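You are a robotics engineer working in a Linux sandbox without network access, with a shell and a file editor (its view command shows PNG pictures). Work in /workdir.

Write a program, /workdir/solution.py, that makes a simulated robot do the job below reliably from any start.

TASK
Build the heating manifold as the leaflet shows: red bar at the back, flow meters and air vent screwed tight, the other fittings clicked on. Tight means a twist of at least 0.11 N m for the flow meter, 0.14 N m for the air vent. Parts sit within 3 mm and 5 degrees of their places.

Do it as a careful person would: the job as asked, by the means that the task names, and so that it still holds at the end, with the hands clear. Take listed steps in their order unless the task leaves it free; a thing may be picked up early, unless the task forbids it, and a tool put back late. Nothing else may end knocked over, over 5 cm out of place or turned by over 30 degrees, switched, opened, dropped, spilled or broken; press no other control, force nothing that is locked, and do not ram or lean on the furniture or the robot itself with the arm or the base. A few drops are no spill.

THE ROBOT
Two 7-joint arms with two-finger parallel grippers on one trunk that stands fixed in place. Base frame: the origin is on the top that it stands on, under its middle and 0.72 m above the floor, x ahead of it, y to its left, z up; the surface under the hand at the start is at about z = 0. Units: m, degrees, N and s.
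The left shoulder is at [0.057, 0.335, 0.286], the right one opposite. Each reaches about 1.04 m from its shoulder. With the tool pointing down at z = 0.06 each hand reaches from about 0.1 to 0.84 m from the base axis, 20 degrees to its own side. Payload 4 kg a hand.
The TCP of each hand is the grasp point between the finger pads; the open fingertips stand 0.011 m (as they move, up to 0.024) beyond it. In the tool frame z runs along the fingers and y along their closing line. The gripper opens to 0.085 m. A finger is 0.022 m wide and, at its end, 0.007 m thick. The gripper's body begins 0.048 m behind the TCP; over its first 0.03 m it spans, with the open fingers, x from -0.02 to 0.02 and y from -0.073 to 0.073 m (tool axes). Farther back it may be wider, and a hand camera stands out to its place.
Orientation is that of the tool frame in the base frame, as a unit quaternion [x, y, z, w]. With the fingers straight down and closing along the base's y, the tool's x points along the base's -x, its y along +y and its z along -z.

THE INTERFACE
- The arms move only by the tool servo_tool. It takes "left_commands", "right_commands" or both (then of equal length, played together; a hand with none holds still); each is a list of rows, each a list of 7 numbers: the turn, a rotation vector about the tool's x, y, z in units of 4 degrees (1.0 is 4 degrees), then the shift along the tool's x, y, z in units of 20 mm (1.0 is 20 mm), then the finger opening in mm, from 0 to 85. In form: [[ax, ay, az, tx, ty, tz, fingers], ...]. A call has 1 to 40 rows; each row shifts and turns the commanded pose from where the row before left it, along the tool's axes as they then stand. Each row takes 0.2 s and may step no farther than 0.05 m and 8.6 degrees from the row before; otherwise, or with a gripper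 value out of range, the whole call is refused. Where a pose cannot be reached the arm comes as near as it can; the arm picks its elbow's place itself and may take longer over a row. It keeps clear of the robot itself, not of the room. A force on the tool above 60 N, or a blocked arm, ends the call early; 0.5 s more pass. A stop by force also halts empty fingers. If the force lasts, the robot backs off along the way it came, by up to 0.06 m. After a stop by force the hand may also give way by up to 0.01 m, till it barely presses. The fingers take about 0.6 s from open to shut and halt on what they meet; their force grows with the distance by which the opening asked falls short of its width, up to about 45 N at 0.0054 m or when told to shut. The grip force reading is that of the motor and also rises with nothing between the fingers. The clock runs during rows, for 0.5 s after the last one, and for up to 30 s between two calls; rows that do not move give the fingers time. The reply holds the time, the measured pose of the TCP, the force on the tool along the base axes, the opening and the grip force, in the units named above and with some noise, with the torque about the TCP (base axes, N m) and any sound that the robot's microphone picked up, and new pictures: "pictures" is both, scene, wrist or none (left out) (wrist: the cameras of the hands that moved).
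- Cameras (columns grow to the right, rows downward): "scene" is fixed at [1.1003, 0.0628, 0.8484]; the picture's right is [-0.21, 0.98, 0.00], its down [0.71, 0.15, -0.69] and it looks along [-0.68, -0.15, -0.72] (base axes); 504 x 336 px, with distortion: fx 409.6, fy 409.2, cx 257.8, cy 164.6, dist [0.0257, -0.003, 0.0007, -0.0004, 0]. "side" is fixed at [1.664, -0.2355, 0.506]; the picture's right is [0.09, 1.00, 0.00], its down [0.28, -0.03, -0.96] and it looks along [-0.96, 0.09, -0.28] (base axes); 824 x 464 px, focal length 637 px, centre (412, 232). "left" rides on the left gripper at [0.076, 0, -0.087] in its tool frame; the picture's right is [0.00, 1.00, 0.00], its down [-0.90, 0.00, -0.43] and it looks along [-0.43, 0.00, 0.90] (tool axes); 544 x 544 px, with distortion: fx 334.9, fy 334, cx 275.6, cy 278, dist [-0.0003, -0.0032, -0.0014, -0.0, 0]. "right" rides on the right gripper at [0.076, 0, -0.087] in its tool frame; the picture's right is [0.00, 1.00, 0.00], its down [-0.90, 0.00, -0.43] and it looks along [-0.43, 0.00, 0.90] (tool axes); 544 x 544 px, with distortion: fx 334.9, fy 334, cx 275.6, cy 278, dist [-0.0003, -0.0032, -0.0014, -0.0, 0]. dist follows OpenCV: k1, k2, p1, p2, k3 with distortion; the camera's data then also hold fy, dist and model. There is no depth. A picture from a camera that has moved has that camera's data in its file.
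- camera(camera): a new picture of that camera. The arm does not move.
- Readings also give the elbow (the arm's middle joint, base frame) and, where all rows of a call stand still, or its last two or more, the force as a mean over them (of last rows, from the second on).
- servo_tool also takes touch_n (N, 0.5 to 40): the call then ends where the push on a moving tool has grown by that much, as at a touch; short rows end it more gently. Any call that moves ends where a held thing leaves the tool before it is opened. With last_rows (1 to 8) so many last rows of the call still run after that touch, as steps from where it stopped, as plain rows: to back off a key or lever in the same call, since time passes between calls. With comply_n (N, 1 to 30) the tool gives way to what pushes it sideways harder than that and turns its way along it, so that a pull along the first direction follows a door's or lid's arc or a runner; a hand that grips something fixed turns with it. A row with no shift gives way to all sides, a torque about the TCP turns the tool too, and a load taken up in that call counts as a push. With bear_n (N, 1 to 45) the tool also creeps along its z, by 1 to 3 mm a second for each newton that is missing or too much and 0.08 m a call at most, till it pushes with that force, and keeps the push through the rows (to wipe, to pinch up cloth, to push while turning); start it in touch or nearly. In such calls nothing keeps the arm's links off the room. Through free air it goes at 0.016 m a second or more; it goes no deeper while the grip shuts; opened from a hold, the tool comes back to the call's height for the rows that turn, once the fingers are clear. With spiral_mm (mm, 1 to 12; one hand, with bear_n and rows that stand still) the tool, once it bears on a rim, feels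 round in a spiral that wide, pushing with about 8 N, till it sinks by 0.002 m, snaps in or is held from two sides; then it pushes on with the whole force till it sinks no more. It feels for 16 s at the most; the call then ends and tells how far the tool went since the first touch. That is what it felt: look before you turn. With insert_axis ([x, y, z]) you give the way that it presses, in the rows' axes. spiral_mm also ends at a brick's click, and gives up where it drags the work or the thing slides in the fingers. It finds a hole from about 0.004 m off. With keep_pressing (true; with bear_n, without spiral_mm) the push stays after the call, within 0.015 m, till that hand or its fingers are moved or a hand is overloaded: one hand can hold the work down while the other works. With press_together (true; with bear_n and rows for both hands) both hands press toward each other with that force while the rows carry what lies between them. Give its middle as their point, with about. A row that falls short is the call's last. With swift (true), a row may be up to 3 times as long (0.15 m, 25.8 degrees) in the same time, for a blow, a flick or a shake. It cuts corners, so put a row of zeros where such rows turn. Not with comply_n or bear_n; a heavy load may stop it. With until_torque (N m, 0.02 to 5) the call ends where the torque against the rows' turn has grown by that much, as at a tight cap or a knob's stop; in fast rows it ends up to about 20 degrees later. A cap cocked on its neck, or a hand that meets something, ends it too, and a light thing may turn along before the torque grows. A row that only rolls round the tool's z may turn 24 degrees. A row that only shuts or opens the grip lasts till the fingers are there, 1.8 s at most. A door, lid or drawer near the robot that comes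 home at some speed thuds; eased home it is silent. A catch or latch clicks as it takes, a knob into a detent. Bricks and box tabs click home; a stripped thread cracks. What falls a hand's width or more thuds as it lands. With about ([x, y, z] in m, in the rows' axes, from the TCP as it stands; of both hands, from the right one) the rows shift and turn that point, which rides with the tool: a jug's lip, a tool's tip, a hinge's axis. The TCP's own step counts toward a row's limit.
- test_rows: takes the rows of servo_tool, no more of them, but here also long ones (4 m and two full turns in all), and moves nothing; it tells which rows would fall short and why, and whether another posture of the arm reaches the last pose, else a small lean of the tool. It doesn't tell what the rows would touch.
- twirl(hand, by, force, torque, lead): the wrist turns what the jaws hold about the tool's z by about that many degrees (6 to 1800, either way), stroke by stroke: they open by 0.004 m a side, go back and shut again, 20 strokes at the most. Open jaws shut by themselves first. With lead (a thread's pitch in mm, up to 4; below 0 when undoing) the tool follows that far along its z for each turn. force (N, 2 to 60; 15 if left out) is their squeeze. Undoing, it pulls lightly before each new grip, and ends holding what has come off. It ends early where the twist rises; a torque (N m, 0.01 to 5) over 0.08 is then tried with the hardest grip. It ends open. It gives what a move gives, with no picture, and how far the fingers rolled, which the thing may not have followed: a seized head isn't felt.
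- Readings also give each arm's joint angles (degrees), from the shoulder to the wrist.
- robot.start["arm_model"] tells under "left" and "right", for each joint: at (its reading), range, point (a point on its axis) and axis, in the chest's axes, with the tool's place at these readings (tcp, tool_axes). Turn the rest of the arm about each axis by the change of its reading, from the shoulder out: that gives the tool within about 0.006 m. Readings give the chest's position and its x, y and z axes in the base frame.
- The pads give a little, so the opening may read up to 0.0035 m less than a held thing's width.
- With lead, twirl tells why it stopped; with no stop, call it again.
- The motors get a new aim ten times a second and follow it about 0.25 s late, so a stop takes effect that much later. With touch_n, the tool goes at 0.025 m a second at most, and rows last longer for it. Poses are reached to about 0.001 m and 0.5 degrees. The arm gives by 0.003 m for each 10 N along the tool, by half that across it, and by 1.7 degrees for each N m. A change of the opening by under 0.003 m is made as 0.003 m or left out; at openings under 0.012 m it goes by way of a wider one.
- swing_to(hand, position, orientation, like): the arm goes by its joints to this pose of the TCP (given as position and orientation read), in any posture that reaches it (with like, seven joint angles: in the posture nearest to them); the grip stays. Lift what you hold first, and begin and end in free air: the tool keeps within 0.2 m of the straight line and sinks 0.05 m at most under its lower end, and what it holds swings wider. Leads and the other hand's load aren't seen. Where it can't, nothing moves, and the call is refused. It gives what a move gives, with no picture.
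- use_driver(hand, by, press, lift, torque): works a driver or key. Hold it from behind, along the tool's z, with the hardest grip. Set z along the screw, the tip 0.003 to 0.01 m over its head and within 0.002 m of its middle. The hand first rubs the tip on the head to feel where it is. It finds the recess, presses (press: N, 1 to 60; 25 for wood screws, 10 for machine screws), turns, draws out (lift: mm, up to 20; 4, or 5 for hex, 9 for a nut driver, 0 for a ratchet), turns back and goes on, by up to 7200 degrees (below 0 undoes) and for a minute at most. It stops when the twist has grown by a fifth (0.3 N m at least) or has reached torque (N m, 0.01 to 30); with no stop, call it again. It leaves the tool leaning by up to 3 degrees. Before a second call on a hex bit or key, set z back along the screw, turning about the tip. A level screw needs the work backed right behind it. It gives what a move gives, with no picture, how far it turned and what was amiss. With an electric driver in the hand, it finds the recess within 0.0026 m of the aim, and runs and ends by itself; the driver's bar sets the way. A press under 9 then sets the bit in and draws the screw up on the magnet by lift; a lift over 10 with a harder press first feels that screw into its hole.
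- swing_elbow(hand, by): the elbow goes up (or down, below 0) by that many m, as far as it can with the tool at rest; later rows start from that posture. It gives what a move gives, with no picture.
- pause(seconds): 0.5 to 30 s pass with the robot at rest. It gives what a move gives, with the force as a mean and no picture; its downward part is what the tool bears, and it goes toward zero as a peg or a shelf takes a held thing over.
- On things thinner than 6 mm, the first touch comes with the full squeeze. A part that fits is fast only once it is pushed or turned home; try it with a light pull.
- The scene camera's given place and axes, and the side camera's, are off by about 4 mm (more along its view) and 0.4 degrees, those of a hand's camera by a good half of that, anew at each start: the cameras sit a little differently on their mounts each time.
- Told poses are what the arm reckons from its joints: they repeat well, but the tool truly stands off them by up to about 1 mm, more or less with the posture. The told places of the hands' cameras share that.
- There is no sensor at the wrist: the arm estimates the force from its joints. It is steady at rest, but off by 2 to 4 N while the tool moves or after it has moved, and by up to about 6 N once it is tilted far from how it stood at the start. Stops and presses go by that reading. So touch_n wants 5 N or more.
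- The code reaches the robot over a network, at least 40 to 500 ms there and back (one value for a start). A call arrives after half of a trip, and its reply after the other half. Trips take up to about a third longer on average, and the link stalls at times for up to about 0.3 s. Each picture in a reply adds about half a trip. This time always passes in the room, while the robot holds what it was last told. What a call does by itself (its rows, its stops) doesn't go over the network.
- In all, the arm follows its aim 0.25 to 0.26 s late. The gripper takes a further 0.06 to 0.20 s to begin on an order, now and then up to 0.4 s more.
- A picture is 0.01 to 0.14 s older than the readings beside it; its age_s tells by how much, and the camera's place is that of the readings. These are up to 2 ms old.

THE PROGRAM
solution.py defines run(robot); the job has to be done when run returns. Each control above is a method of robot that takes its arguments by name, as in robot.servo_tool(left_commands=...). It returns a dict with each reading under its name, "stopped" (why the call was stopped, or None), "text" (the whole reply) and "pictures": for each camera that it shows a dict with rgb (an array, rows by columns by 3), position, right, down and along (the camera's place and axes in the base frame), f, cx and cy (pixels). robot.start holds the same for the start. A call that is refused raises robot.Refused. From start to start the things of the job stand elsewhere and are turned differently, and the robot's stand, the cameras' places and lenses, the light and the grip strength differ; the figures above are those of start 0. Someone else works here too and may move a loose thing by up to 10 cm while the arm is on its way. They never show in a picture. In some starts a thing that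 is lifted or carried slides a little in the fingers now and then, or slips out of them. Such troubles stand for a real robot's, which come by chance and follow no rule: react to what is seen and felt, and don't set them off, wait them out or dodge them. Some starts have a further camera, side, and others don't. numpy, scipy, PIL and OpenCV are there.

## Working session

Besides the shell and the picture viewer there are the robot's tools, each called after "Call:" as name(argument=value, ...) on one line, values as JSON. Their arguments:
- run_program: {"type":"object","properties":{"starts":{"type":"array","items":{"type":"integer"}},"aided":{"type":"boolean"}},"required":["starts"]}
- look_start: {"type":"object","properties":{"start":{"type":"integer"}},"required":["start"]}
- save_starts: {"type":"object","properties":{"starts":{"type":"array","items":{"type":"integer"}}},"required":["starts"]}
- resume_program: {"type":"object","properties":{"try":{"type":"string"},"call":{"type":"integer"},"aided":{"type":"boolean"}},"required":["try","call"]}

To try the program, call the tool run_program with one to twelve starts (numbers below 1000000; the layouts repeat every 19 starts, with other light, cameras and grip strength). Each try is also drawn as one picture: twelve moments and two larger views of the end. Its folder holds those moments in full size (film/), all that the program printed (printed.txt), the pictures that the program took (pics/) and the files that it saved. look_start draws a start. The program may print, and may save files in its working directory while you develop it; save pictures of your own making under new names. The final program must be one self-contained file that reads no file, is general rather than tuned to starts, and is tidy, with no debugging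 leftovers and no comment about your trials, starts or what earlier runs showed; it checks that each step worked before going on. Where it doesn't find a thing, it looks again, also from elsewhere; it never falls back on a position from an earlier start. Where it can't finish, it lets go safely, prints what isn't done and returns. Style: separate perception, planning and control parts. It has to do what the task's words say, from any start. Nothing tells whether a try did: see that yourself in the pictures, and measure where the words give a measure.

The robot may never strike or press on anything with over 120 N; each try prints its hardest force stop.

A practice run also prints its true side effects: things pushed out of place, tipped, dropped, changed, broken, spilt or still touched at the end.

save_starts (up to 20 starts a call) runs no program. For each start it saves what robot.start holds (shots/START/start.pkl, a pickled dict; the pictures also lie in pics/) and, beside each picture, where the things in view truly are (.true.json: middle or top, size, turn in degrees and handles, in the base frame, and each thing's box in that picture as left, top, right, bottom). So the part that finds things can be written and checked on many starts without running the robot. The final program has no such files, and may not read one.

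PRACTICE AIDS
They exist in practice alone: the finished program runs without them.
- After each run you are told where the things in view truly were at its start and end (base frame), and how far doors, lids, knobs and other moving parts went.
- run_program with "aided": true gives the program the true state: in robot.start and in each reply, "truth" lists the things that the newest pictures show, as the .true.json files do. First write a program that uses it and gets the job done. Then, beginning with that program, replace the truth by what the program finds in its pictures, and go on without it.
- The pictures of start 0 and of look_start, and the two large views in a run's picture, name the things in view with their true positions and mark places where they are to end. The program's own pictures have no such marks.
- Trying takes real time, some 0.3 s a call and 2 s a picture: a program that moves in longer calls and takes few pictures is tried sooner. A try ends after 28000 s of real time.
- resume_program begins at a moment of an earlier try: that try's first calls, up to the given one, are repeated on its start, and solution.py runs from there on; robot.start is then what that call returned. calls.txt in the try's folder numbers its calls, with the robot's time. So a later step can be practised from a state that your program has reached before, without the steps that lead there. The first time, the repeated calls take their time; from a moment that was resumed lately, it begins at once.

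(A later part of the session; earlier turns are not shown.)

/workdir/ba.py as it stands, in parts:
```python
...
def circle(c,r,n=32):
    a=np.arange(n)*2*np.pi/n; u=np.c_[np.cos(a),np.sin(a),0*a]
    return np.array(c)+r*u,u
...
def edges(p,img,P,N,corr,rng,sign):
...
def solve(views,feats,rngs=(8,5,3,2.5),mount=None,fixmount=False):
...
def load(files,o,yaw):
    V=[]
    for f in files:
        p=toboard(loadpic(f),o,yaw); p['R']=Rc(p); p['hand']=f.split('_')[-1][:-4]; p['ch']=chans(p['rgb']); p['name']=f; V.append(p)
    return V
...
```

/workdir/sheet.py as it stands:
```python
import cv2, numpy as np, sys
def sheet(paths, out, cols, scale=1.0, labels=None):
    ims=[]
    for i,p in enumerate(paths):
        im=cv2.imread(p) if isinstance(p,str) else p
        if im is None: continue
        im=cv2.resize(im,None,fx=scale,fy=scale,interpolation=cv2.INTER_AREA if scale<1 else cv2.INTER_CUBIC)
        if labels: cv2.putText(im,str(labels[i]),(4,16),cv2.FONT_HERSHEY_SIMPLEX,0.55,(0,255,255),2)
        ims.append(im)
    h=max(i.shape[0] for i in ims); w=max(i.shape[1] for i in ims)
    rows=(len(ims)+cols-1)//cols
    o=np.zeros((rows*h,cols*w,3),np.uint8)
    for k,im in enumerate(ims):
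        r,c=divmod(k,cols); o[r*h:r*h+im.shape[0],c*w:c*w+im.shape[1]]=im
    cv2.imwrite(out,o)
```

View /workdir/v/a.png

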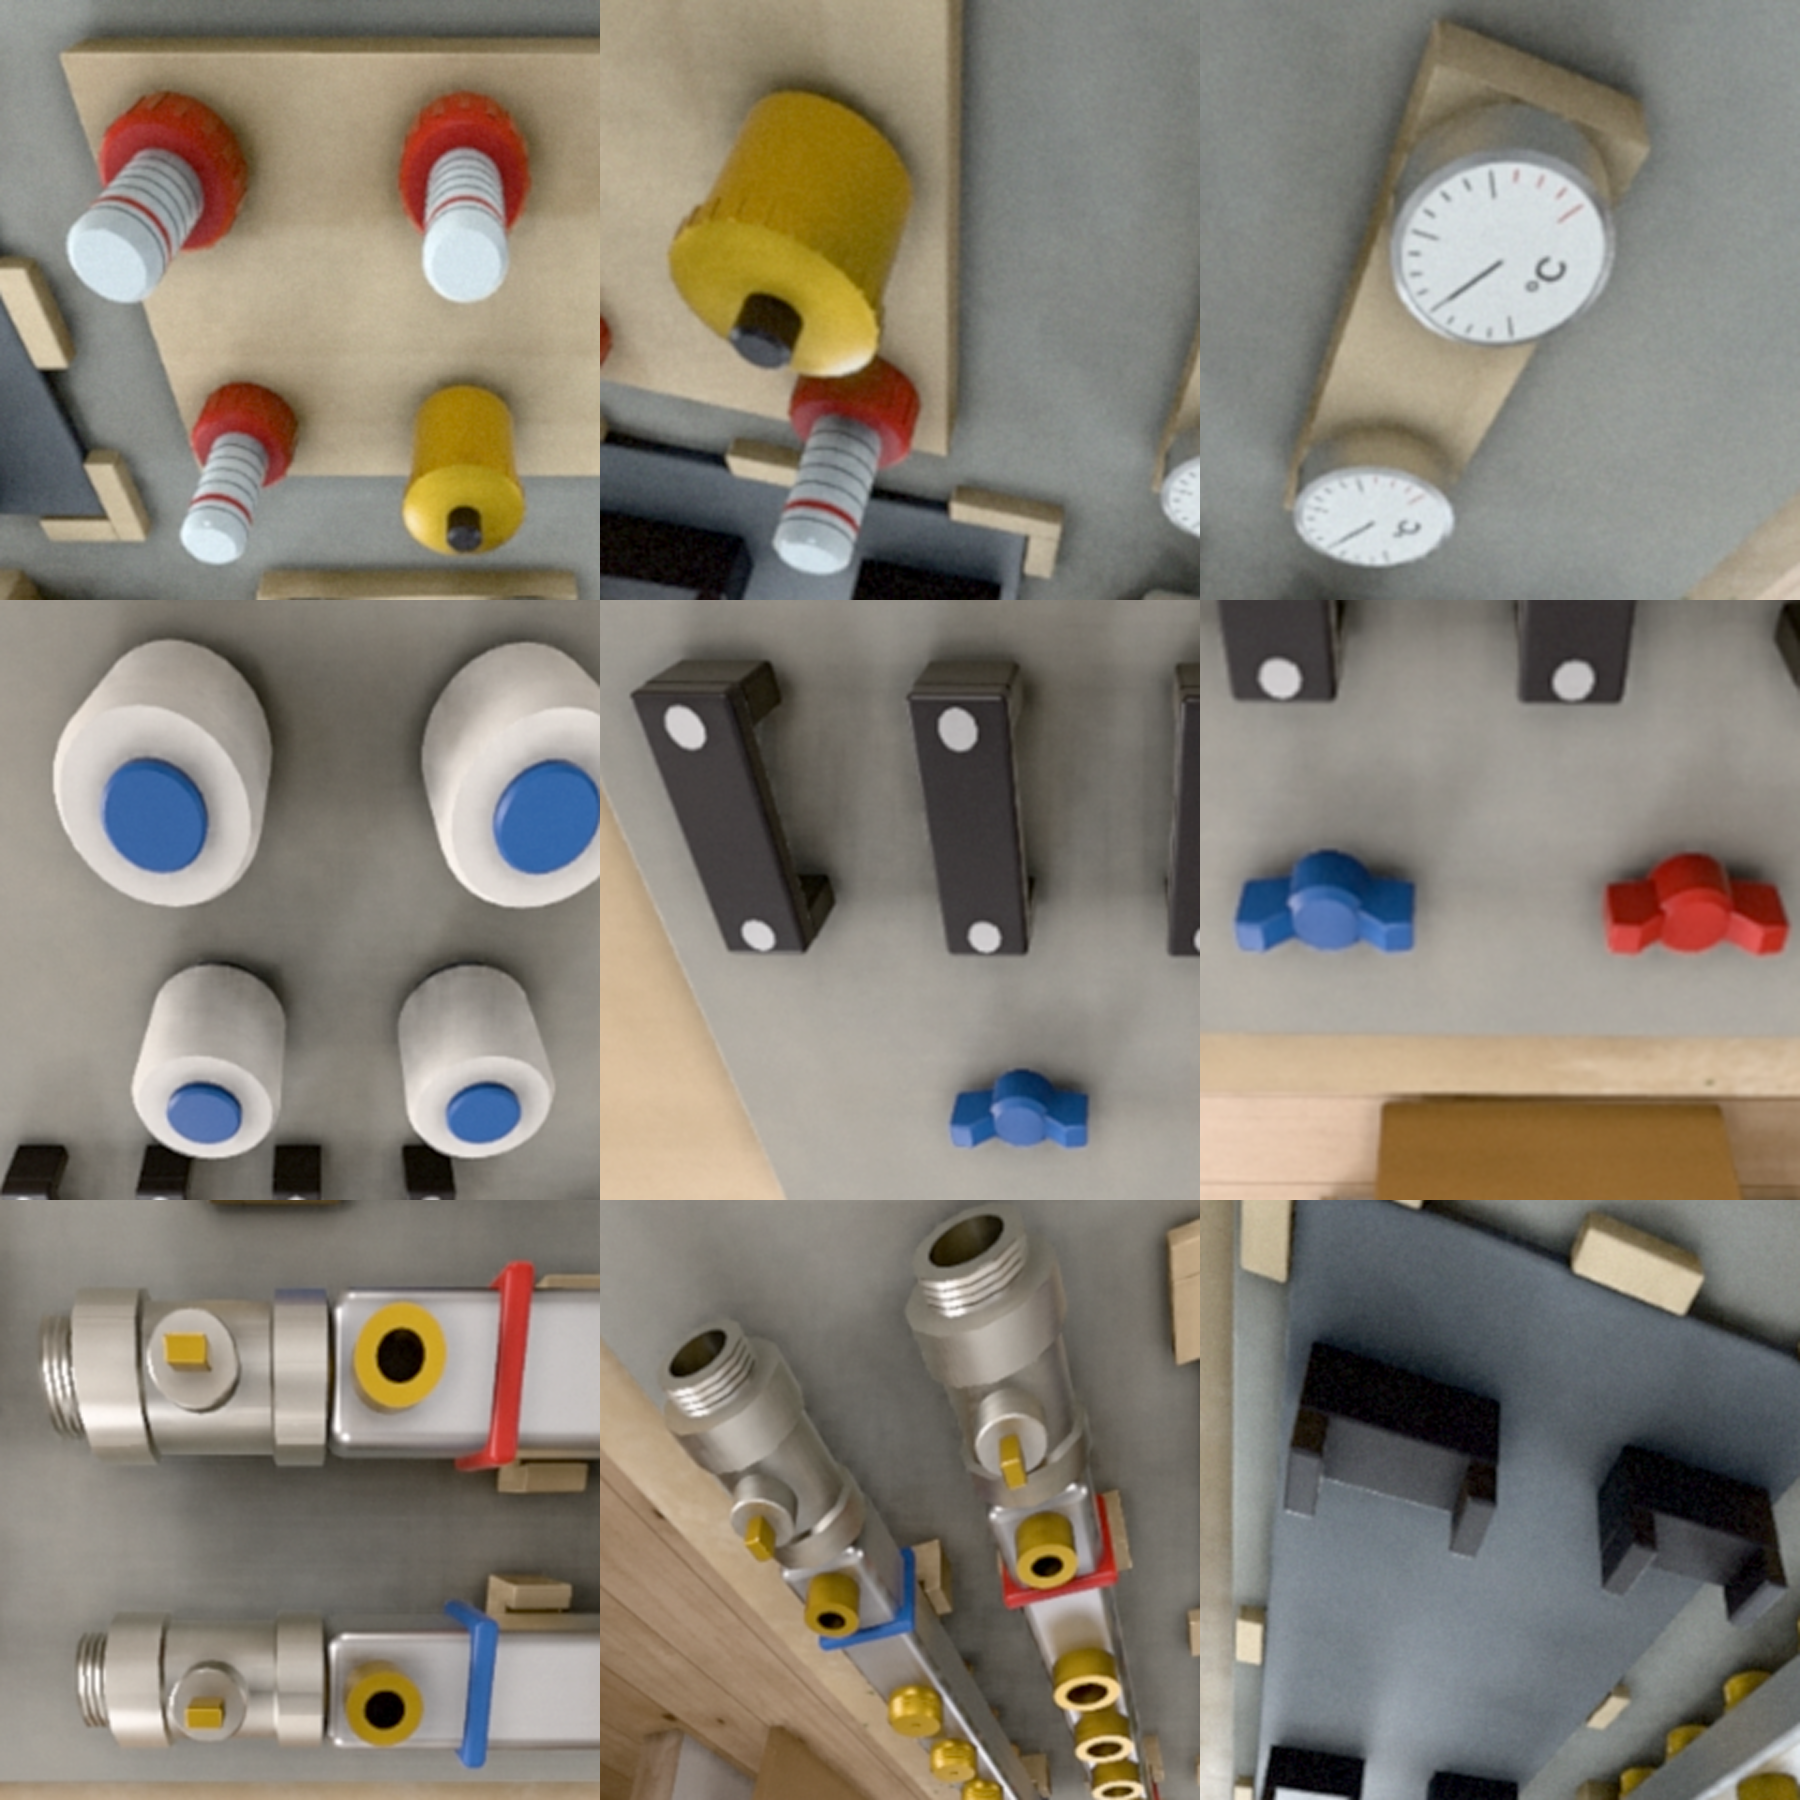

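```bash
mkdir -p /workdir/src; cd /workdir; cat > src/00_head.py <<'EOF'
"""Builds the underfloor heating manifold from its kit with two arms.

Lengths are in mm and angles in degrees. A pose is a 4 x 4 matrix, in the base frame unless
its name says otherwise. The file has five parts: the kit's dimensions, perception, planning,
control, and the job that ties them together.
"""
from dataclasses import dataclass
from itertools import product

import cv2
import numpy as np
from scipy.optimize import linear_sum_assignment
from scipy.spatial import ConvexHull
from scipy.spatial.transform import Rotation


def shift(x=0.0, y=0.0, z=0.0):
    pose = np.eye(4)
    pose[:3, 3] = x, y, z
    return pose


def turn(x=0.0, y=0.0, z=0.0):
    pose = np.eye(4)
    pose[:3, :3] = cv2.Rodrigues(np.radians([x, y, z]).astype(float))[0]
    return pose


def pose_of(position, axes):
    pose = shift(*position)
    pose[:3, :3] = Rotation.from_matrix(axes).as_matrix()
    return pose


def apply(pose, points):
    return np.asarray(points, float) @ pose[:3, :3].T + pose[:3, 3]


def inverse(pose):
    return np.linalg.inv(pose)


def unit(vectors):
    return vectors / (np.linalg.norm(vectors, axis=-1, keepdims=True) + 1e-12)


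def wrap(angle):
    return (angle + 180) % 360 - 180


def bearing(vector):
    return np.degrees(np.arctan2(vector[1], vector[0]))


def angle_between(a, b):
    return np.degrees(np.arccos(np.clip(unit(a) @ unit(b), -1, 1)))


def distance(a, b):
    return np.linalg.norm(a[:3, 3] - b[:3, 3])


def rotation_between(a, b):
    """The turn that takes pose a to pose b, as a rotation vector in a's axes."""
    return Rotation.from_matrix(a[:3, :3].T @ b[:3, :3]).as_rotvec(degrees=True)


EOF
cat > src/10_solids.py <<'EOF'
# ======================================================================================
# The kit: every part is a few convex solids, with its origin under the middle of its foot
# ======================================================================================

# What sets a colour apart from a grey background, as weights on red, green and blue.
TONES = {"red": (1, -1, 0), "blue": (-1, 0, 1), "brass": (0, 1, -1), "white": (0.5, 0.5, 0.5),
         "black": (-0.5, -0.5, -0.5), "slate": (-0.25, -0.25, -0.25), "grey": (0, 0, 0)}


class Solid:
    """A convex body of one colour, with points along its edges to compare with pictures."""

    def __init__(self, colour, corners, traced=True):
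        self.tone = np.array(TONES[colour], float)
        self.corners = np.array(corners, float)
        hull = ConvexHull(self.corners)
        self.planes = np.unique(hull.equations.round(4), axis=0)
        self.centre = self.corners.mean(0)
        self.radius = np.linalg.norm(self.corners - self.centre, axis=1).max()
        self.edges = self._edge_points(hull) if traced else np.zeros((0, 5, 3))

    def _edge_points(self, hull, spacing=2.0):
        """Rows of: point, direction of its edge, the normals of its two faces, tone."""
        rows = []
        for face, corner in product(range(len(hull.simplices)), range(3)):
            other = hull.neighbors[face, corner]
            one, two = hull.equations[[face, other], :3]
            if face < other and one @ two < 0.9999:
                a, b = self.corners[np.delete(hull.simplices[face], corner)]
                count = int(np.clip(np.linalg.norm(b - a) / spacing, 1, 60))
                rows += [(a + (b - a) * (i + 0.5) / count, unit(b - a), one, two, self.tone)
                         for i in range(count)]
        return np.array(rows)


def lathe(colour, *profile, x=0.0, y=0.0, traced=True):
    """A round solid about an upright axis; the profile lists (radius, height)."""
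    angles = np.arange(28) * 2 * np.pi / 28
    return Solid(colour, [(x + r * np.cos(a), y + r * np.sin(a), z) for r, z in profile for a in angles], traced)


def disc(colour, radius, z, x=0.0, y=0.0):
    return lathe(colour, (radius, z - 0.05), (radius, z + 0.05), x=x, y=y)


def box(colour, xs, ys, zs, traced=True):
    return Solid(colour, list(product(xs, ys, zs)), traced)


def around(middle, half):
    return middle - half, middle + half


class Shape:
    def __init__(self, *solids):
        self.solids = solids
        self.edges = np.concatenate([solid.edges for solid in solids])
        self.corners = np.concatenate([solid.corners for solid in solids])
        self.centre = (self.corners.min(0) + self.corners.max(0)) / 2
        self.height = self.corners[:, 2].max()


EOF
cat > src/20_perception.py <<'EOF'
# ======================================================================================
# Perception: fit the outlines of the solids to the edges in the pictures
# ======================================================================================

class View:
    """A picture freed of lens distortion, with the place of its camera."""

    def __init__(self, picture, mount=np.eye(4), blockers=()):
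        self.focal = np.array([picture["f"], picture.get("fy", picture["f"])])
        self.centre = np.array([picture["cx"], picture["cy"]])
        matrix = np.vstack([np.c_[np.diag(self.focal), self.centre], [0, 0, 1]])
        lens = np.array(picture.get("dist", np.zeros(5)), float)
        self.rgb = cv2.undistort(np.asarray(picture["rgb"], np.float32), matrix, lens)
        self.size = np.array(self.rgb.shape[1::-1])
        self.log = cv2.GaussianBlur(np.log(np.maximum(self.rgb, 0) + 20), (0, 0), 1.2)
        self.slope = np.concatenate(np.gradient(self.log, axis=(1, 0)), axis=2)
        axes = np.array([picture["right"], picture["down"], picture["along"]]).T
        self.told = pose_of(1000 * np.array(picture["position"]), axes)
        self.pose = self.told @ mount
        self.blockers = list(blockers)

    def project(self, points):
        """The pixels of these points, and which of them lie within the picture."""
        local = apply(inverse(self.pose), points)
        pixels = local[..., :2] / np.maximum(local[..., 2:], 1.0) * self.focal + self.centre
        return pixels, (local[..., 2] > 20) & ((pixels > 5) & (pixels < self.size - 6)).all(-1)

    @staticmethod
    def sample(image, pixels):
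        return cv2.remap(image, pixels.astype(np.float32), None, cv2.INTER_LINEAR, borderMode=cv2.BORDER_REPLICATE)


def cast(eye, points, bodies):
    """For the rays from the eye through the points: how far before its point each first meets
    one of the bodies (pairs of shape and pose), and the tone that it meets there."""
    lengths = np.linalg.norm(points - eye, axis=1)
    first, tones = np.full(len(points), np.inf), np.zeros((len(points), 3))
    for shape, pose in bodies:
        start = apply(inverse(pose), eye)
        rays = (points - eye) / lengths[:, None] @ pose[:3, :3]
        for solid in shape.solids:
            to_centre = solid.centre - start
            near = np.flatnonzero(to_centre @ to_centre - (rays @ to_centre) ** 2 < solid.radius ** 2)
            if not len(near):
                continue
            rate = rays[near] @ solid.planes[:, :3].T + 1e-12
            crossing = -(solid.planes[:, :3] @ start + solid.planes[:, 3]) / rate
            enter = np.where(rate < 0, crossing, -np.inf).max(1)
            leave = np.where(rate > 0, crossing, np.inf).min(1)
            hit = (0 < enter) & (enter < leave) & (enter < first[near])
            first[near[hit]], tones[near[hit]] = enter[hit], solid.tone
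    return lengths - first, tones


def outline(shape, pose, view, others=()):
    """The visible colour boundaries of a shape: their points, their outward normals in the
    picture, and the change of colour from outside to inside."""
    eye = view.pose[:3, 3]
    points, along, one, two, tones = shape.edges.transpose(1, 0, 2)
    sight = apply(inverse(pose), eye) - points
    keep = ((one * sight).sum(1) * (two * sight).sum(1) < 0) & view.project(apply(pose, points))[1]
    outward = unit(np.cross(along[keep], sight[keep]))
    outward *= np.sign((outward * (one + two)[keep]).sum(1))[:, None]
    points, outward = apply(pose, points[keep]), outward @ pose[:3, :3].T
    hidden_by, behind = cast(eye, points + 0.4 * outward, [(shape, pose), *others, *view.blockers])
    contrast = tones[keep] - behind
    seen = (hidden_by < 1.5) & contrast.any(1)
    return points[seen], unit(outward[seen] @ view.pose[:3, :2]), unit(contrast[seen])


def sweep(shape, pose, view, offsets, others=()):
    """Tries the shape at all these offsets; gives the best pose and its score (1 at most)."""
    points, normals, contrast = outline(shape, pose, view, others)
    if len(points) < 12:
        return pose, 0.0
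    some = np.linspace(0, len(points) - 1, min(len(points), 120)).astype(int)
    pixels, inside = view.project(points[some] + offsets[:, None])
    column, row = np.moveaxis(np.where(inside[..., None], pixels + 0.5, 0).astype(int), -1, 0)
    wanted = -(normals[some, :, None] * contrast[some, None, :]).reshape(-1, 6)
    strength = np.einsum("onk,nk->on", view.slope[row, column], wanted)
    scores = (np.tanh(strength / 0.12) * inside).mean(1)
    return shift(*offsets[scores.argmax()]) @ pose, scores.max()


def grid(reach, step, first=(1, 0, 0), second=(0, 1, 0)):
    steps = np.arange(-reach, reach + 1e-6, step)
    return np.array(list(product(steps, steps))) @ np.array([first, second], float)


def measure_edges(view, points, normals, contrast, reach):
    """How many pixels along its normal the strongest fitting edge lies from each point of an
    outline; NaN where there is none."""
    steps = np.arange(-reach - 1, reach + 1.01, 0.25)
    colours = view.sample(view.rgb, view.project(points)[0][:, None] + steps[:, None] * normals[:, None])
    profile = np.einsum("nsk,nk->ns", colours, contrast) / (colours.mean((1, 2))[:, None] + 20)
    fall = cv2.GaussianBlur(-4 * np.gradient(profile, axis=1), (13, 1), 2.5)
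    best = fall[:, 4:-4].argmax(1) + 4
    before, peak, after = (fall[np.arange(len(best)), best + k] for k in (-1, 0, 1))
    offsets = steps[best] + 0.125 * (before - after) / np.minimum(before - 2 * peak + after, -1e-9)
    return np.where((peak > 0.06) & (peak >= before) & (peak >= after), offsets, np.nan)


@dataclass
class Fit:
    pose: np.ndarray
    support: float      # the share of the visible outline that lies on an edge in the pictures
    points: int         # how much of the outline is visible
    mount: np.ndarray   # the correction of the camera's place, where that was fitted too


def align(shape, pose, views, spread, others=(), axes=None, mount_spread=None, reaches=(4, 3, 2, 2)):
    """Moves the shape till its outlines lie on the edges in the views. The spread tells how far
    it is likely to be off, along and about the given axes (the base's if left out)."""
    frame = shift(*apply(pose, shape.centre))
    if axes is not None:
        frame[:3, :3] = axes[:3, :3]
    prior = np.r_[spread, mount_spread or np.zeros(6)] + 1e-6
    state, start = np.zeros(12), inverse(frame) @ pose
    mount, offsets = np.eye(4), np.zeros(0)
    for reach in reaches:
        slopes, offsets = [], []
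        for view in views:
            points, normals, contrast = outline(shape, pose, view, others)
            if not len(points):
                continue
            eye, camera_axes = view.pose[:3, 3], view.pose[:3, :3]
            local = (points - eye) @ camera_axes
            across = normals * view.focal / local[:, 2:]
            pull = np.c_[across, -(across * local[:, :2]).sum(1) / local[:, 2]] @ camera_axes.T
            slopes.append(np.c_[pull @ frame[:3, :3],
                                np.radians(np.cross(points - frame[:3, 3], pull)) @ frame[:3, :3],
                                -pull @ camera_axes, -np.radians(np.cross(points - eye, pull)) @ camera_axes])
            offsets.append(measure_edges(view, points, normals, contrast, reach))
        if not slopes:
            return Fit(pose, 0.0, 0, mount)
        slopes, offsets = np.concatenate(slopes), np.concatenate(offsets)
        found = np.isfinite(offsets)
        step = np.zeros(12)
        for tolerance in np.geomspace(reach, 0.6, 5):
            weighted = slopes[found].T / (1 + ((offsets - slopes @ step)[found] / tolerance) ** 2)
            step = np.linalg.solve(weighted @ slopes[found] + np.diag(prior ** -2),
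                                   weighted @ offsets[found] - state / prior ** 2)
        state, offsets = state + step, offsets - slopes @ step
        pose = frame @ shift(*state[:3]) @ turn(*state[3:6]) @ start
        if mount_spread:
            mount = shift(*state[6:9]) @ turn(*state[9:])
            for view in views:
                view.pose = view.told @ mount
    return Fit(pose, float(np.mean(np.abs(offsets) < 1.0)), len(offsets), mount)


EOF
cat > dev/cad.py <<'EOF'
# parametric models for fitting the dimensions
P0=dict(
 meter=dict(rc=13.8,z0=12,z1=24,rc2=11,z2=27,rt=7.5,zt=62,rt2=6.3,zt2=64),
 vent=dict(r0=14.5,z0=12,r1=15,z1=50,r2=6,z2=54,rk=4.5,zk=62),
 thermo=dict(r=20,z0=12,z1=25.5,rd=18.7,zd=25.6),
 actuator=dict(r0=19,r1=20,z1=44,r2=18,z2=48,rd=10,zd=51),
 clamp=dict(a=9,b=24,z0=19,z1=26,bi=16.3,rd=3.3,yd=19),
 handle=dict(r=8,zh=17,w=4,xa=19,za=20,xb=19,zb=8,xc=7,zc=15,zd=2,xe=15),
 flow=dict(R=12.35,H=8.05,zs=47,r=8.8,h=4.45,zt=47,xt=-150,xv=145,c0=122.5,c1=128,cw=19,cz=35,sx=3.5,sy=2.5,sz=54,s0=44,xs=-190),
 ret=dict(R=11.5,z1=43,R2=10.5,zs=46,r=8.8,h=4.45,zt=47,xt=-150,c0=122.5,c1=128,cw=19,cz=35,sx=3.5,sy=2.5,sz=54,s0=44,xs=-190),
 plate=dict(x0=-181,x1=155,y=70,lx0=-179,lx1=-123,ly=10,sa=10,sb=24,si=16.25,zf=28,zw=42))
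def m_meter(p): return Shape(lathe('brass',(7.5,0),(7.5,12),traced=False),lathe('red',(p['rc'],p['z0']),(p['rc'],p['z1']),(p['rc2'],p['z2'])),lathe('white',(p['rt'],p['z2']),(p['rt'],p['zt']),(p['rt2'],p['zt2'])))
def m_vent(p): return Shape(lathe('brass',(7.5,0),(7.5,12),traced=False),lathe('brass',(p['r0'],p['z0']),(p['r1'],p['z1']),(p['r2'],p['z2'])),lathe('black',(p['rk'],p['z2']),(p['rk'],p['zk'])))
def m_thermo(p): return Shape(lathe('grey',(4,0),(4,12),traced=False),lathe('grey',(p['r'],p['z0']),(p['r'],p['zd']-0.1),traced=False),disc('white',p['rd'],p['zd']))
def m_actuator(p): return Shape(lathe('white',(p['r0'],0),(p['r1'],p['z1']),(p['r2'],p['z2'])),lathe('blue',(p['rd'],p['z2']),(p['rd'],p['zd'])))
def m_clamp(p): return Shape(box('black',around(0,p['a']),around(0,p['b']),(p['z0'],p['z1'])),*[box('black',around(0,p['a']),(s*p['bi'],s*p['b']),(0,p['z0'])) for s in (1,-1)],*[disc('white',p['rd'],p['z1']+.05,y=s*p['yd']) for s in (1,-1)])
def m_handle(p,c='red'): return Shape(lathe(c,(p['r'],0),(p['r'],p['zh'])),*[Solid(c,[(s*x,y,z) for x,z in ((p['xa'],p['za']),(p['xe'],p['za']),(p['xb'],p['zb']),(p['xc'],p['zc']),(p['xc'],p['zd'])) for y in (-p['w'],p['w'])]) for s in (1,-1)])
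def barbase(p,c): return [box('grey',(-165,160),(-16,16),(0,32),traced=False),box('grey',(-222,-165),(-15,15),(1,31),traced=False),lathe('grey',(8,30),(8,p['s0']),x=-190,traced=False),
   *[box(c,(s*p['c0'],s*p['c1']),around(0,p['cw']),(32-p['cz'],p['cz'])) for s in (1,-1)],lathe('brass',(p['r'],32),(p['r'],p['zt']),x=p['xt']),disc('black',p['h'],p['zt']+.05,x=p['xt']),box('brass',around(p['xs'],p['sx']),around(0,p['sy']),(p['s0'],p['sz']))]
def m_flow(p): return Shape(*barbase(p,'red'),*[s for x in (-75,-25,25,75,p['xv']) for s in (lathe('brass',(p['R'],32),(p['R'],p['zs']),x=x),disc('black',p['H'],p['zs']+.05,x=x))])
def m_ret(p): return Shape(*barbase(p,'blue'),*[lathe('brass',(p['R'],32),(p['R'],p['z1']),(p['R2'],p['zs']),x=x) for x in (-75,-25,25,75)])
def m_plate(p): return Shape(box('slate',(p['x0'],p['x1']),around(0,p['y']),(0,6)),*[box(c,(p['lx0'],p['lx1']),around(y,p['ly']),(6,6.1)) for c,y in (('red',42),('blue',-42))],
   *[b for x,y in product((-111,111),(-42,42)) for b in (box('black',around(x,p['sa']),around(y,p['sb']),(6,p['zf'])),*[box('black',around(x,p['sa']),(y+s*p['si'],y+s*p['sb']),(p['zf'],p['zw'])) for s in (1,-1)])])
def finger_reach(gap): return np.sqrt(57.15**2-(gap/2-5.4)**2)-32.85
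def gripper(gap):
    h,tip=gap/2,finger_reach(gap); S=[box('black',(-36,36),(-40,40),(-70,-49),traced=False)]
    for s in (1,-1):
        S.append(Solid('black',[(x,s*y,z) for x in (-12,12) for y,z in ((h-.5,tip+1),(h+8,tip+1),(h+16,tip-22),(h+16,tip-40),(h-.5,tip-40))],traced=False))
        S.append(Solid('black',[(x,s*y,z) for x in (-20,20) for y,z in ((h,tip-36),(h+32,tip-33),(75,-60),(8,-60))],traced=False))
    return Shape(*S)
EOF
cat > dev/pv.py <<'EOF'
import sys,json,pickle,glob,os
sys.path.insert(0,'/workdir')
from sheet import sheet
for f in ('src/00_head.py','src/10_solids.py','src/20_perception.py','dev/cad.py'): exec(open('/workdir/'+f).read())
np.set_printoptions(precision=2,suppress=True,linewidth=170)
def loadpic(path):
    d=json.load(open(path.replace('.png','.json'))); d['rgb']=cv2.imread(path)[:,:,::-1].copy(); return d
def draw(view,items,s=2,others=()):
    im=cv2.resize((255*(view.rgb.clip(0,255)[:,:,::-1]/255)**0.8).astype(np.uint8),None,fx=s,fy=s,interpolation=cv2.INTER_CUBIC)
    for shape,pose in items:
        pts,n,c=outline(shape,pose,view,[o for o in list(items)+list(others) if o[1] is not pose])
        if not len(pts): continue
        off=measure_edges(view,pts,n,c,2)
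        for p,o in zip(view.project(pts)[0],off):
            cv2.circle(im,tuple(((p+.5)*s*4-2).astype(int)),4,(0,255,0) if abs(o)<1 else (255,0,255),-1,cv2.LINE_AA,2)
    return im
EOF
cat > t1.py <<'EOF'
exec(open('dev/pv.py').read())
m,dv,F=pickle.load(open('ba4.pkl','rb')); print(m)
M={h:shift(*v[:3])@turn(*v[3:6]) for h,v in m.items()}
B=shift(445,172.2,0)@turn(z=90)
CAM=pose_of((76,0,-87),np.array([[0,1,0],[-0.9032,0,-0.4293],[-0.4293,0,0.9032]]).T)
def V(f,gap=85):
    v=View(loadpic(f),M[f.split('_')[-1][:-4]]); v.blockers=[(gripper(gap),v.told@inverse(CAM))]; return v
S={k:globals()['m_'+k](P0[k]) for k in P0}; S['bh']=m_handle(P0['handle'],'blue')
lay=[('plate',0,0,18),('flow',0,-128,36),('ret',0,-200,36),('vent',279.3,-28,20),('handle',-288,-195,18),('bh',-368,-195,18)]+[('meter',x,y,20) for x,y in ((217.3,40),(279.3,40),(341.3,40),(217.3,-28))]+[('thermo',x,-125,20) for x in (221.8,301.8)]+[('clamp',-273.1-48*i,-115,18) for i in range(4)]+[('actuator',x,y,18) for x in (-268.2,-343.2) for y in (42,-33)]
items=[(S[k],B@shift(x,y,z)) for k,x,y,z in lay]
if __name__=='__main__':
    P='runs/005_start4/pics/'
    sheet([draw(V(P+f+'.png'),items) for f in ('002_right','005_right','018_left','027_left')],'v/a.png',2,0.9)
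EOF
time python t1.py
```

```text
{'left': array([ 0.01, -1.79,  2.97,  0.06,  0.1 , -0.2 ,  0.06]), 'right': array([ 3.12, -0.78,  2.63,  0.06,  0.33, -0.09, -0.01])}
real	0m1.783s
user	0m1.333s
sys	0m0.290s
```

View /workdir/v/a.png

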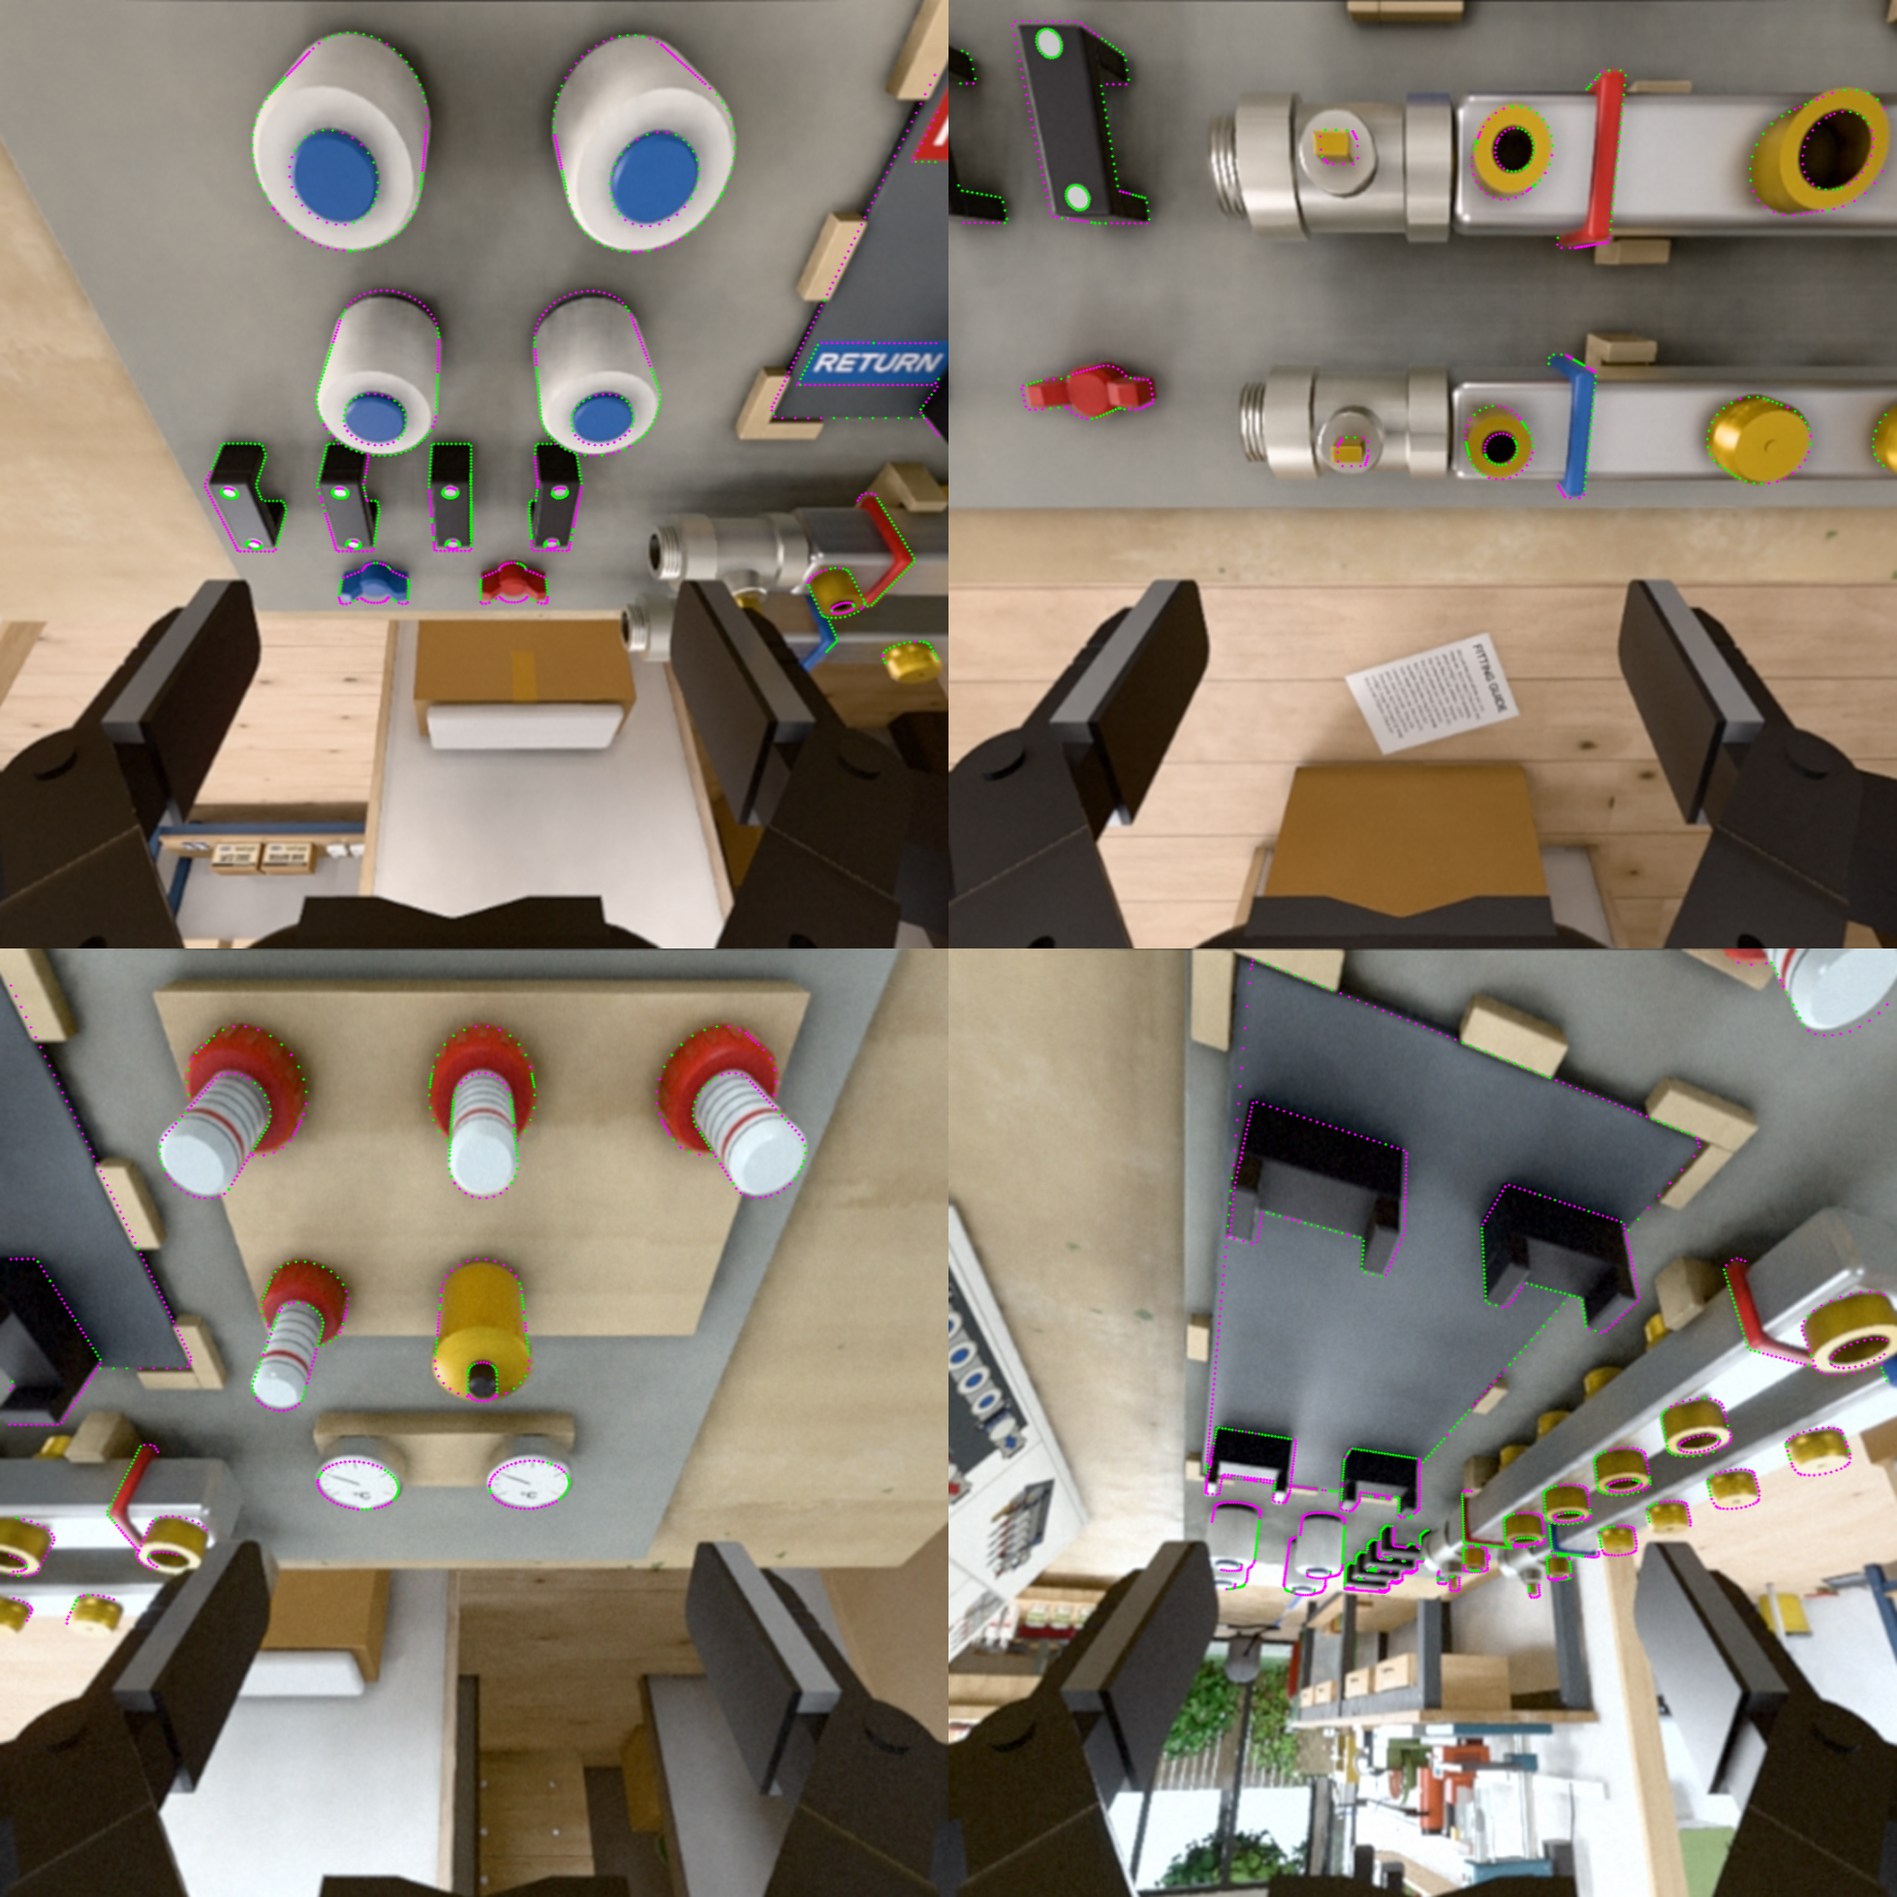

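```bash
cd /workdir; cat > dev/fitcad.py <<'EOF'
exec(open('/workdir/dev/pv.py').read())
from scipy import sparse
def bary(shape):
    out=[];base=0
    for s in shape.solids:
        if len(s.edges):
            hull=ConvexHull(s.corners)
            for face,corner in product(range(len(hull.simplices)),range(3)):
                other=hull.neighbors[face,corner]; one,two=hull.equations[[face,other],:3]
                if face<other and one@two<0.9999:
                    ia,ib=np.delete(hull.simplices[face],corner); n=int(np.clip(np.linalg.norm(s.corners[ia]-s.corners[ib])/2,1,60))
                    out+=[(base+ia,base+ib,(i+.5)/n) for i in range(n)]
        base+=len(s.corners)
    return np.array(out)
from scipy.spatial import cKDTree
def fitcad(P,make,lay,views,M,B,reaches,fixed=(),maxd=330):
    """lay: [name,kind,x,y,z,yaw]; views have .hand,.dv,.names"""
    for reach in reaches:
        S={n:make(n,P) for n in {l[0] for l in lay}}
        idx={}; 
        def col(k): return idx.setdefault(k,len(idx))
        dP={}
        for n in S:
            kind=[l[1] for l in lay if l[0]==n][0]; b=bary(S[n]); ia,ib,t=b[:,0].astype(int),b[:,1].astype(int),b[:,2:]
            D={}
            for k in P[kind]:
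                if (kind,k) in fixed: continue
                Q={a:dict(v) for a,v in P.items()}; Q[kind][k]+=0.01; d=(make(n,Q).corners-S[n].corners)/0.01
                D[k]=d[ia]*(1-t)+d[ib]*t
            dP[n]=(cKDTree(S[n].edges[:,0]),D)
        items=[(S[l[0]],B@shift(*l[2:5])@turn(z=l[5])) for l in lay]
        R,C,Vv,O,tag=[],[],[],[],[];r0=0
        for vi,v in enumerate(views):
            v.pose=shift(*v.dv)@v.told@M[v.hand]; eye,A=v.pose[:3,3],v.pose[:3,:3]
            for li,(l,(sh,pose)) in enumerate(zip(lay,items)):
                if v.only is not None and li not in v.only: continue
                pts,nn,cc=outline(sh,pose,v,[o for j,o in enumerate(items) if j!=li and (v.only is None or j in v.only) and distance(o[1],pose)<330])
                if len(pts)<10: continue
                d=pts-eye; ok=(np.linalg.norm(d,axis=1)<maxd)&(-unit(d)[:,2]>0.55)
                if ok.sum()<10: continue
                pts,nn,cc=pts[ok],nn[ok],cc[ok]; off=measure_edges(v,pts,nn,cc,reach); ok=np.isfinite(off)
                tag+= [(l[1],x) for x in off]
                pts,nn,off=pts[ok],nn[ok],off[ok]
                if not len(pts): continue
                local=(pts-eye)@A; ac=nn*v.focal/local[:,2:]; pull=np.c_[ac,-(ac*local[:,:2]).sum(1)/local[:,2]]@A.T
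                rows=r0+np.arange(len(pts)); r0+=len(pts); O.append(off)
                def add(k,val): R.append(rows);C.append(np.full(len(rows),col(k)));Vv.append(val)
                pb=pull@B[:3,:3]
                for a in range(3):
                    add(('v',vi,a),-pull[:,a]); add(('m',v.hand,a),-(pull@A)[:,a]); add(('m',v.hand,3+a),-(np.radians(np.cross(pts-eye,pull))@A)[:,a])
                add(('t',li,2),pb[:,0]);add(('t',li,3),pb[:,1]);add(('t',li,5),np.radians(np.cross(pts-pose[:3,3],pull))[:,2])
                tree,D=dP[l[0]]; j=tree.query(apply(inverse(pose),pts))[1]; pl=pull@pose[:3,:3]
                for k,d in D.items(): add(('p',l[1],k),(d[j]*pl).sum(1))
        J=sparse.csr_matrix((np.concatenate(Vv),(np.concatenate(R),np.concatenate(C)))); O=np.concatenate(O)
        pr=np.zeros(len(idx));st=np.zeros(len(idx))
        for k,i in idx.items():
            if k[0]=='v': pr[i]=1/0.1**2; st[i]=views[k[1]].dv[k[2]]
            elif k[0]=='t': pr[i]=(1e4 if k[2]==5 and lay[k[1]][1] in('meter','vent','thermo','actuator') else 4)
            else: pr[i]=4
        x=np.zeros(len(idx))
        for tol in np.geomspace(reach,0.6,5):
            w=1/(1+((O-J@x)/tol)**2); x=np.linalg.solve((J.T@sparse.diags(w)@J).toarray()+np.diag(pr),J.T@(w*O)-pr*st)
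        dm={h:np.zeros(6) for h in M}
        for k,i in idx.items():
            if k[0]=='v': views[k[1]].dv[k[2]]+=x[i]
            elif k[0]=='t': lay[k[1]][k[2]]+=x[i]
            elif k[0]=='m': dm[k[1]][k[2]]=x[i]
            else: P[k[1]][k[2]]+=x[i]
        for h in M: M[h]=M[h]@shift(*dm[h][:3])@turn(*dm[h][3:])
        print(reach,len(O),np.median(np.abs(O-J@x)),{k:round(np.mean([abs(o)<1 for kk,o in tag if kk==k]),2) for k in P if any(kk==k for kk,o in tag)},flush=True)
def make(n,P): return m_handle(P['handle'],'blue') if n=='bh' else globals()['m_'+n](P[n])
CAM=pose_of((76,0,-87),np.array([[0,1,0],[-0.9032,0,-0.4293],[-0.4293,0,0.9032]]).T)
B=shift(445,172.2,0)@turn(z=90)
def V(f,gap=85):
    v=View(loadpic(f)); v.slope=v.log=None; v.hand=f.split('_')[-1][:-4]; v.dv=np.zeros(3); v.only=None; v.blockers=[(gripper(gap),v.told@inverse(CAM))]; return v
if __name__=='__main__':
    m,dv,F=pickle.load(open('ba4.pkl','rb')); M={h:shift(*v[:3])@turn(*v[3:6]) for h,v in m.items()}
    lay=[('plate',0,0,18),('flow',0,-128,36),('ret',0,-200,36),('vent',279.3,-28,20),('handle',-288,-195,18),('bh',-368,-195,18)]+[('meter',x,y,20) for x,y in ((217.3,40),(279.3,40),(341.3,40),(217.3,-28))]+[('thermo',x,-125,20) for x in (221.8,301.8)]+[('clamp',-273.1-48*i,-115,18) for i in range(4)]+[('actuator',x,y,18) for x in (-268.2,-343.2) for y in (42,-33)]
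    lay=[[n,'handle' if n=='bh' else n,x,y,z,0.] for n,x,y,z in lay]
    P=P0
    if os.path.exists('cad.pkl'):
        P1,lay,M=pickle.load(open('cad.pkl','rb'))
        for k in P: P[k].update({a:b for a,b in P1[k].items() if a in P[k]})
    views=[V(f) for r in ('005','007') for f in sorted(glob.glob(f'runs/{r}_start4/pics/*[hf]t.png')) if '000_' not in f]
    fitcad(P,make,lay,views,M,B,(3,3,2,2,2),fixed=[('clamp','z1')])
    for k in P: print(k,{a:round(float(b),2) for a,b in P[k].items()})
    for l in lay: print(l[0],np.array(l[2:]))
    for h in M: print(h,M[h][:3,3],rotation_between(np.eye(4),M[h]))
    print(np.array([v.dv for v in views]).std(0))
    pickle.dump((P,lay,M),open('cad.pkl','wb'))
EOF
time python dev/fitcad.py
```

```text
3 37724 0.3270343601799165 {'meter': np.float64(0.62), 'vent': np.float64(0.41), 'thermo': np.float64(0.37), 'actuator': np.float64(0.47), 'clamp': np.float64(0.54), 'handle': np.float64(0.34), 'flow': np.float64(0.55), 'ret': np.float64(0.59), 'plate': np.float64(0.41)}
3 38878 0.3203357291708646 {'meter': np.float64(0.94), 'vent': np.float64(0.7), 'thermo': np.float64(0.59), 'actuator': np.float64(0.79), 'clamp': np.float64(0.84), 'handle': np.float64(0.93), 'flow': np.float64(0.85), 'ret': np.float64(0.88), 'plate': np.float64(0.64)}
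2 37947 0.30248242109567247 {'meter': np.float64(0.94), 'vent': np.float64(0.72), 'thermo': np.float64(0.66), 'actuator': np.float64(0.78), 'clamp': np.float64(0.85), 'handle': np.float64(0.98), 'flow': np.float64(0.86), 'ret': np.float64(0.89), 'plate': np.float64(0.67)}
2 37866 0.29967037704265065 {'meter': np.float64(0.94), 'vent': np.float64(0.72), 'thermo': np.float64(0.66), 'actuator': np.float64(0.78), 'clamp': np.float64(0.85), 'handle': np.float64(0.98), 'flow': np.float64(0.85), 'ret': np.float64(0.89), 'plate': np.float64(0.68)}
2 37902 0.29755193316769857 {'meter': np.float64(0.94), 'vent': np.float64(0.72), 'thermo': np.float64(0.68), 'actuator': np.float64(0.78), 'clamp': np.float64(0.85), 'handle': np.float64(0.98), 'flow': np.float64(0.85), 'ret': np.float64(0.89), 'plate': np.float64(0.68)}
meter {'rc': 13.55, 'z0': 12.26, 'z1': 25.55, 'rc2': 11.29, 'z2': 27.31, 'rt': 7.61, 'zt': 61.52, 'rt2': 6.01, 'zt2': 63.62}
vent {'r0': 13.45, 'z0': 13.12, 'r1': 15.37, 'z1': 51.47, 'r2': 6.0, 'z2': 53.58, 'rk': 4.34, 'zk': 61.48}
thermo {'r': 20.0, 'z0': 12.0, 'z1': 25.5, 'rd': 19.18, 'zd': 24.48}
actuator {'r0': 19.91, 'r1': 20.18, 'z1': 43.45, 'r2': 18.14, 'z2': 47.72, 'rd': 9.94, 'zd': 50.57}
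clamp {'a': 8.38, 'b': 23.63, 'z0': 17.85, 'z1': 26.0, 'bi': 16.86, 'rd': 3.29, 'yd': 18.96}
handle {'r': 8.95, 'zh': 12.68, 'w': 3.61, 'xa': 18.47, 'za': 18.95, 'xb': 18.67, 'zb': 4.21, 'xc': 7.95, 'zc': 15.18, 'zd': 1.35, 'xe': 12.62}
flow {'R': 12.17, 'H': 8.18, 'zs': 46.36, 'r': 8.6, 'h': 4.67, 'zt': 46.26, 'xt': -150.26, 'xv': 145.27, 'c0': 122.68, 'c1': 127.73, 'cw': 18.6, 'cz': 35.12, 'sx': 3.31, 'sy': 1.98, 'sz': 53.22, 's0': 43.18, 'xs': -191.58}
ret {'R': 11.31, 'z1': 43.13, 'R2': 10.11, 'zs': 45.84, 'r': 8.43, 'h': 4.57, 'zt': 46.13, 'xt': -150.21, 'c0': 122.61, 'c1': 127.83, 'cw': 18.11, 'cz': 35.01, 'sx': 3.34, 'sy': 1.93, 'sz': 52.77, 's0': 43.34, 'xs': -191.44}
plate {'x0': -182.85, 'x1': 154.0, 'y': 72.43, 'lx0': -179.52, 'lx1': -123.47, 'ly': 10.06, 'sa': 9.63, 'sb': 23.77, 'si': 17.02, 'zf': 28.82, 'zw': 42.36}
plate [ 0.34  0.26 18.    0.1 ]
flow [   0.18 -127.93   36.      0.06]
ret [   0.08 -200.23   36.      0.05]
vent [279.36 -27.56  20.    -0.  ]
handle [-288.13 -194.98   18.      0.14]
bh [-368.11 -195.08   18.      0.12]
meter [217.39  40.44  20.    -0.  ]
meter [279.39  40.42  20.     0.  ]
meter [341.36  40.38  20.    -0.  ]
meter [217.39 -27.54  20.    -0.  ]
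thermo [ 221.44 -124.2    20.      0.  ]
thermo [ 301.43 -123.95   20.      0.  ]
clamp [-273.03 -114.95   18.     -0.05]
clamp [-320.93 -114.97   18.     -0.04]
clamp [-368.97 -114.96   18.      0.09]
clamp [-416.83 -114.97   18.      0.03]
actuator [-268.04   41.92   18.      0.  ]
actuator [-268.07  -33.05   18.      0.  ]
actuator [-342.98   41.91   18.     -0.  ]
actuator [-343.05  -33.04   18.      0.  ]
left [ 0.13 -1.88  3.15] [ 0.03  0.06 -0.21]
right [ 3.22 -0.68  2.42] [ 0.04  0.29 -0.08]
[0.36 0.3  0.16]
real	0m24.376s
user	0m23.711s
sys	0m0.829s
```

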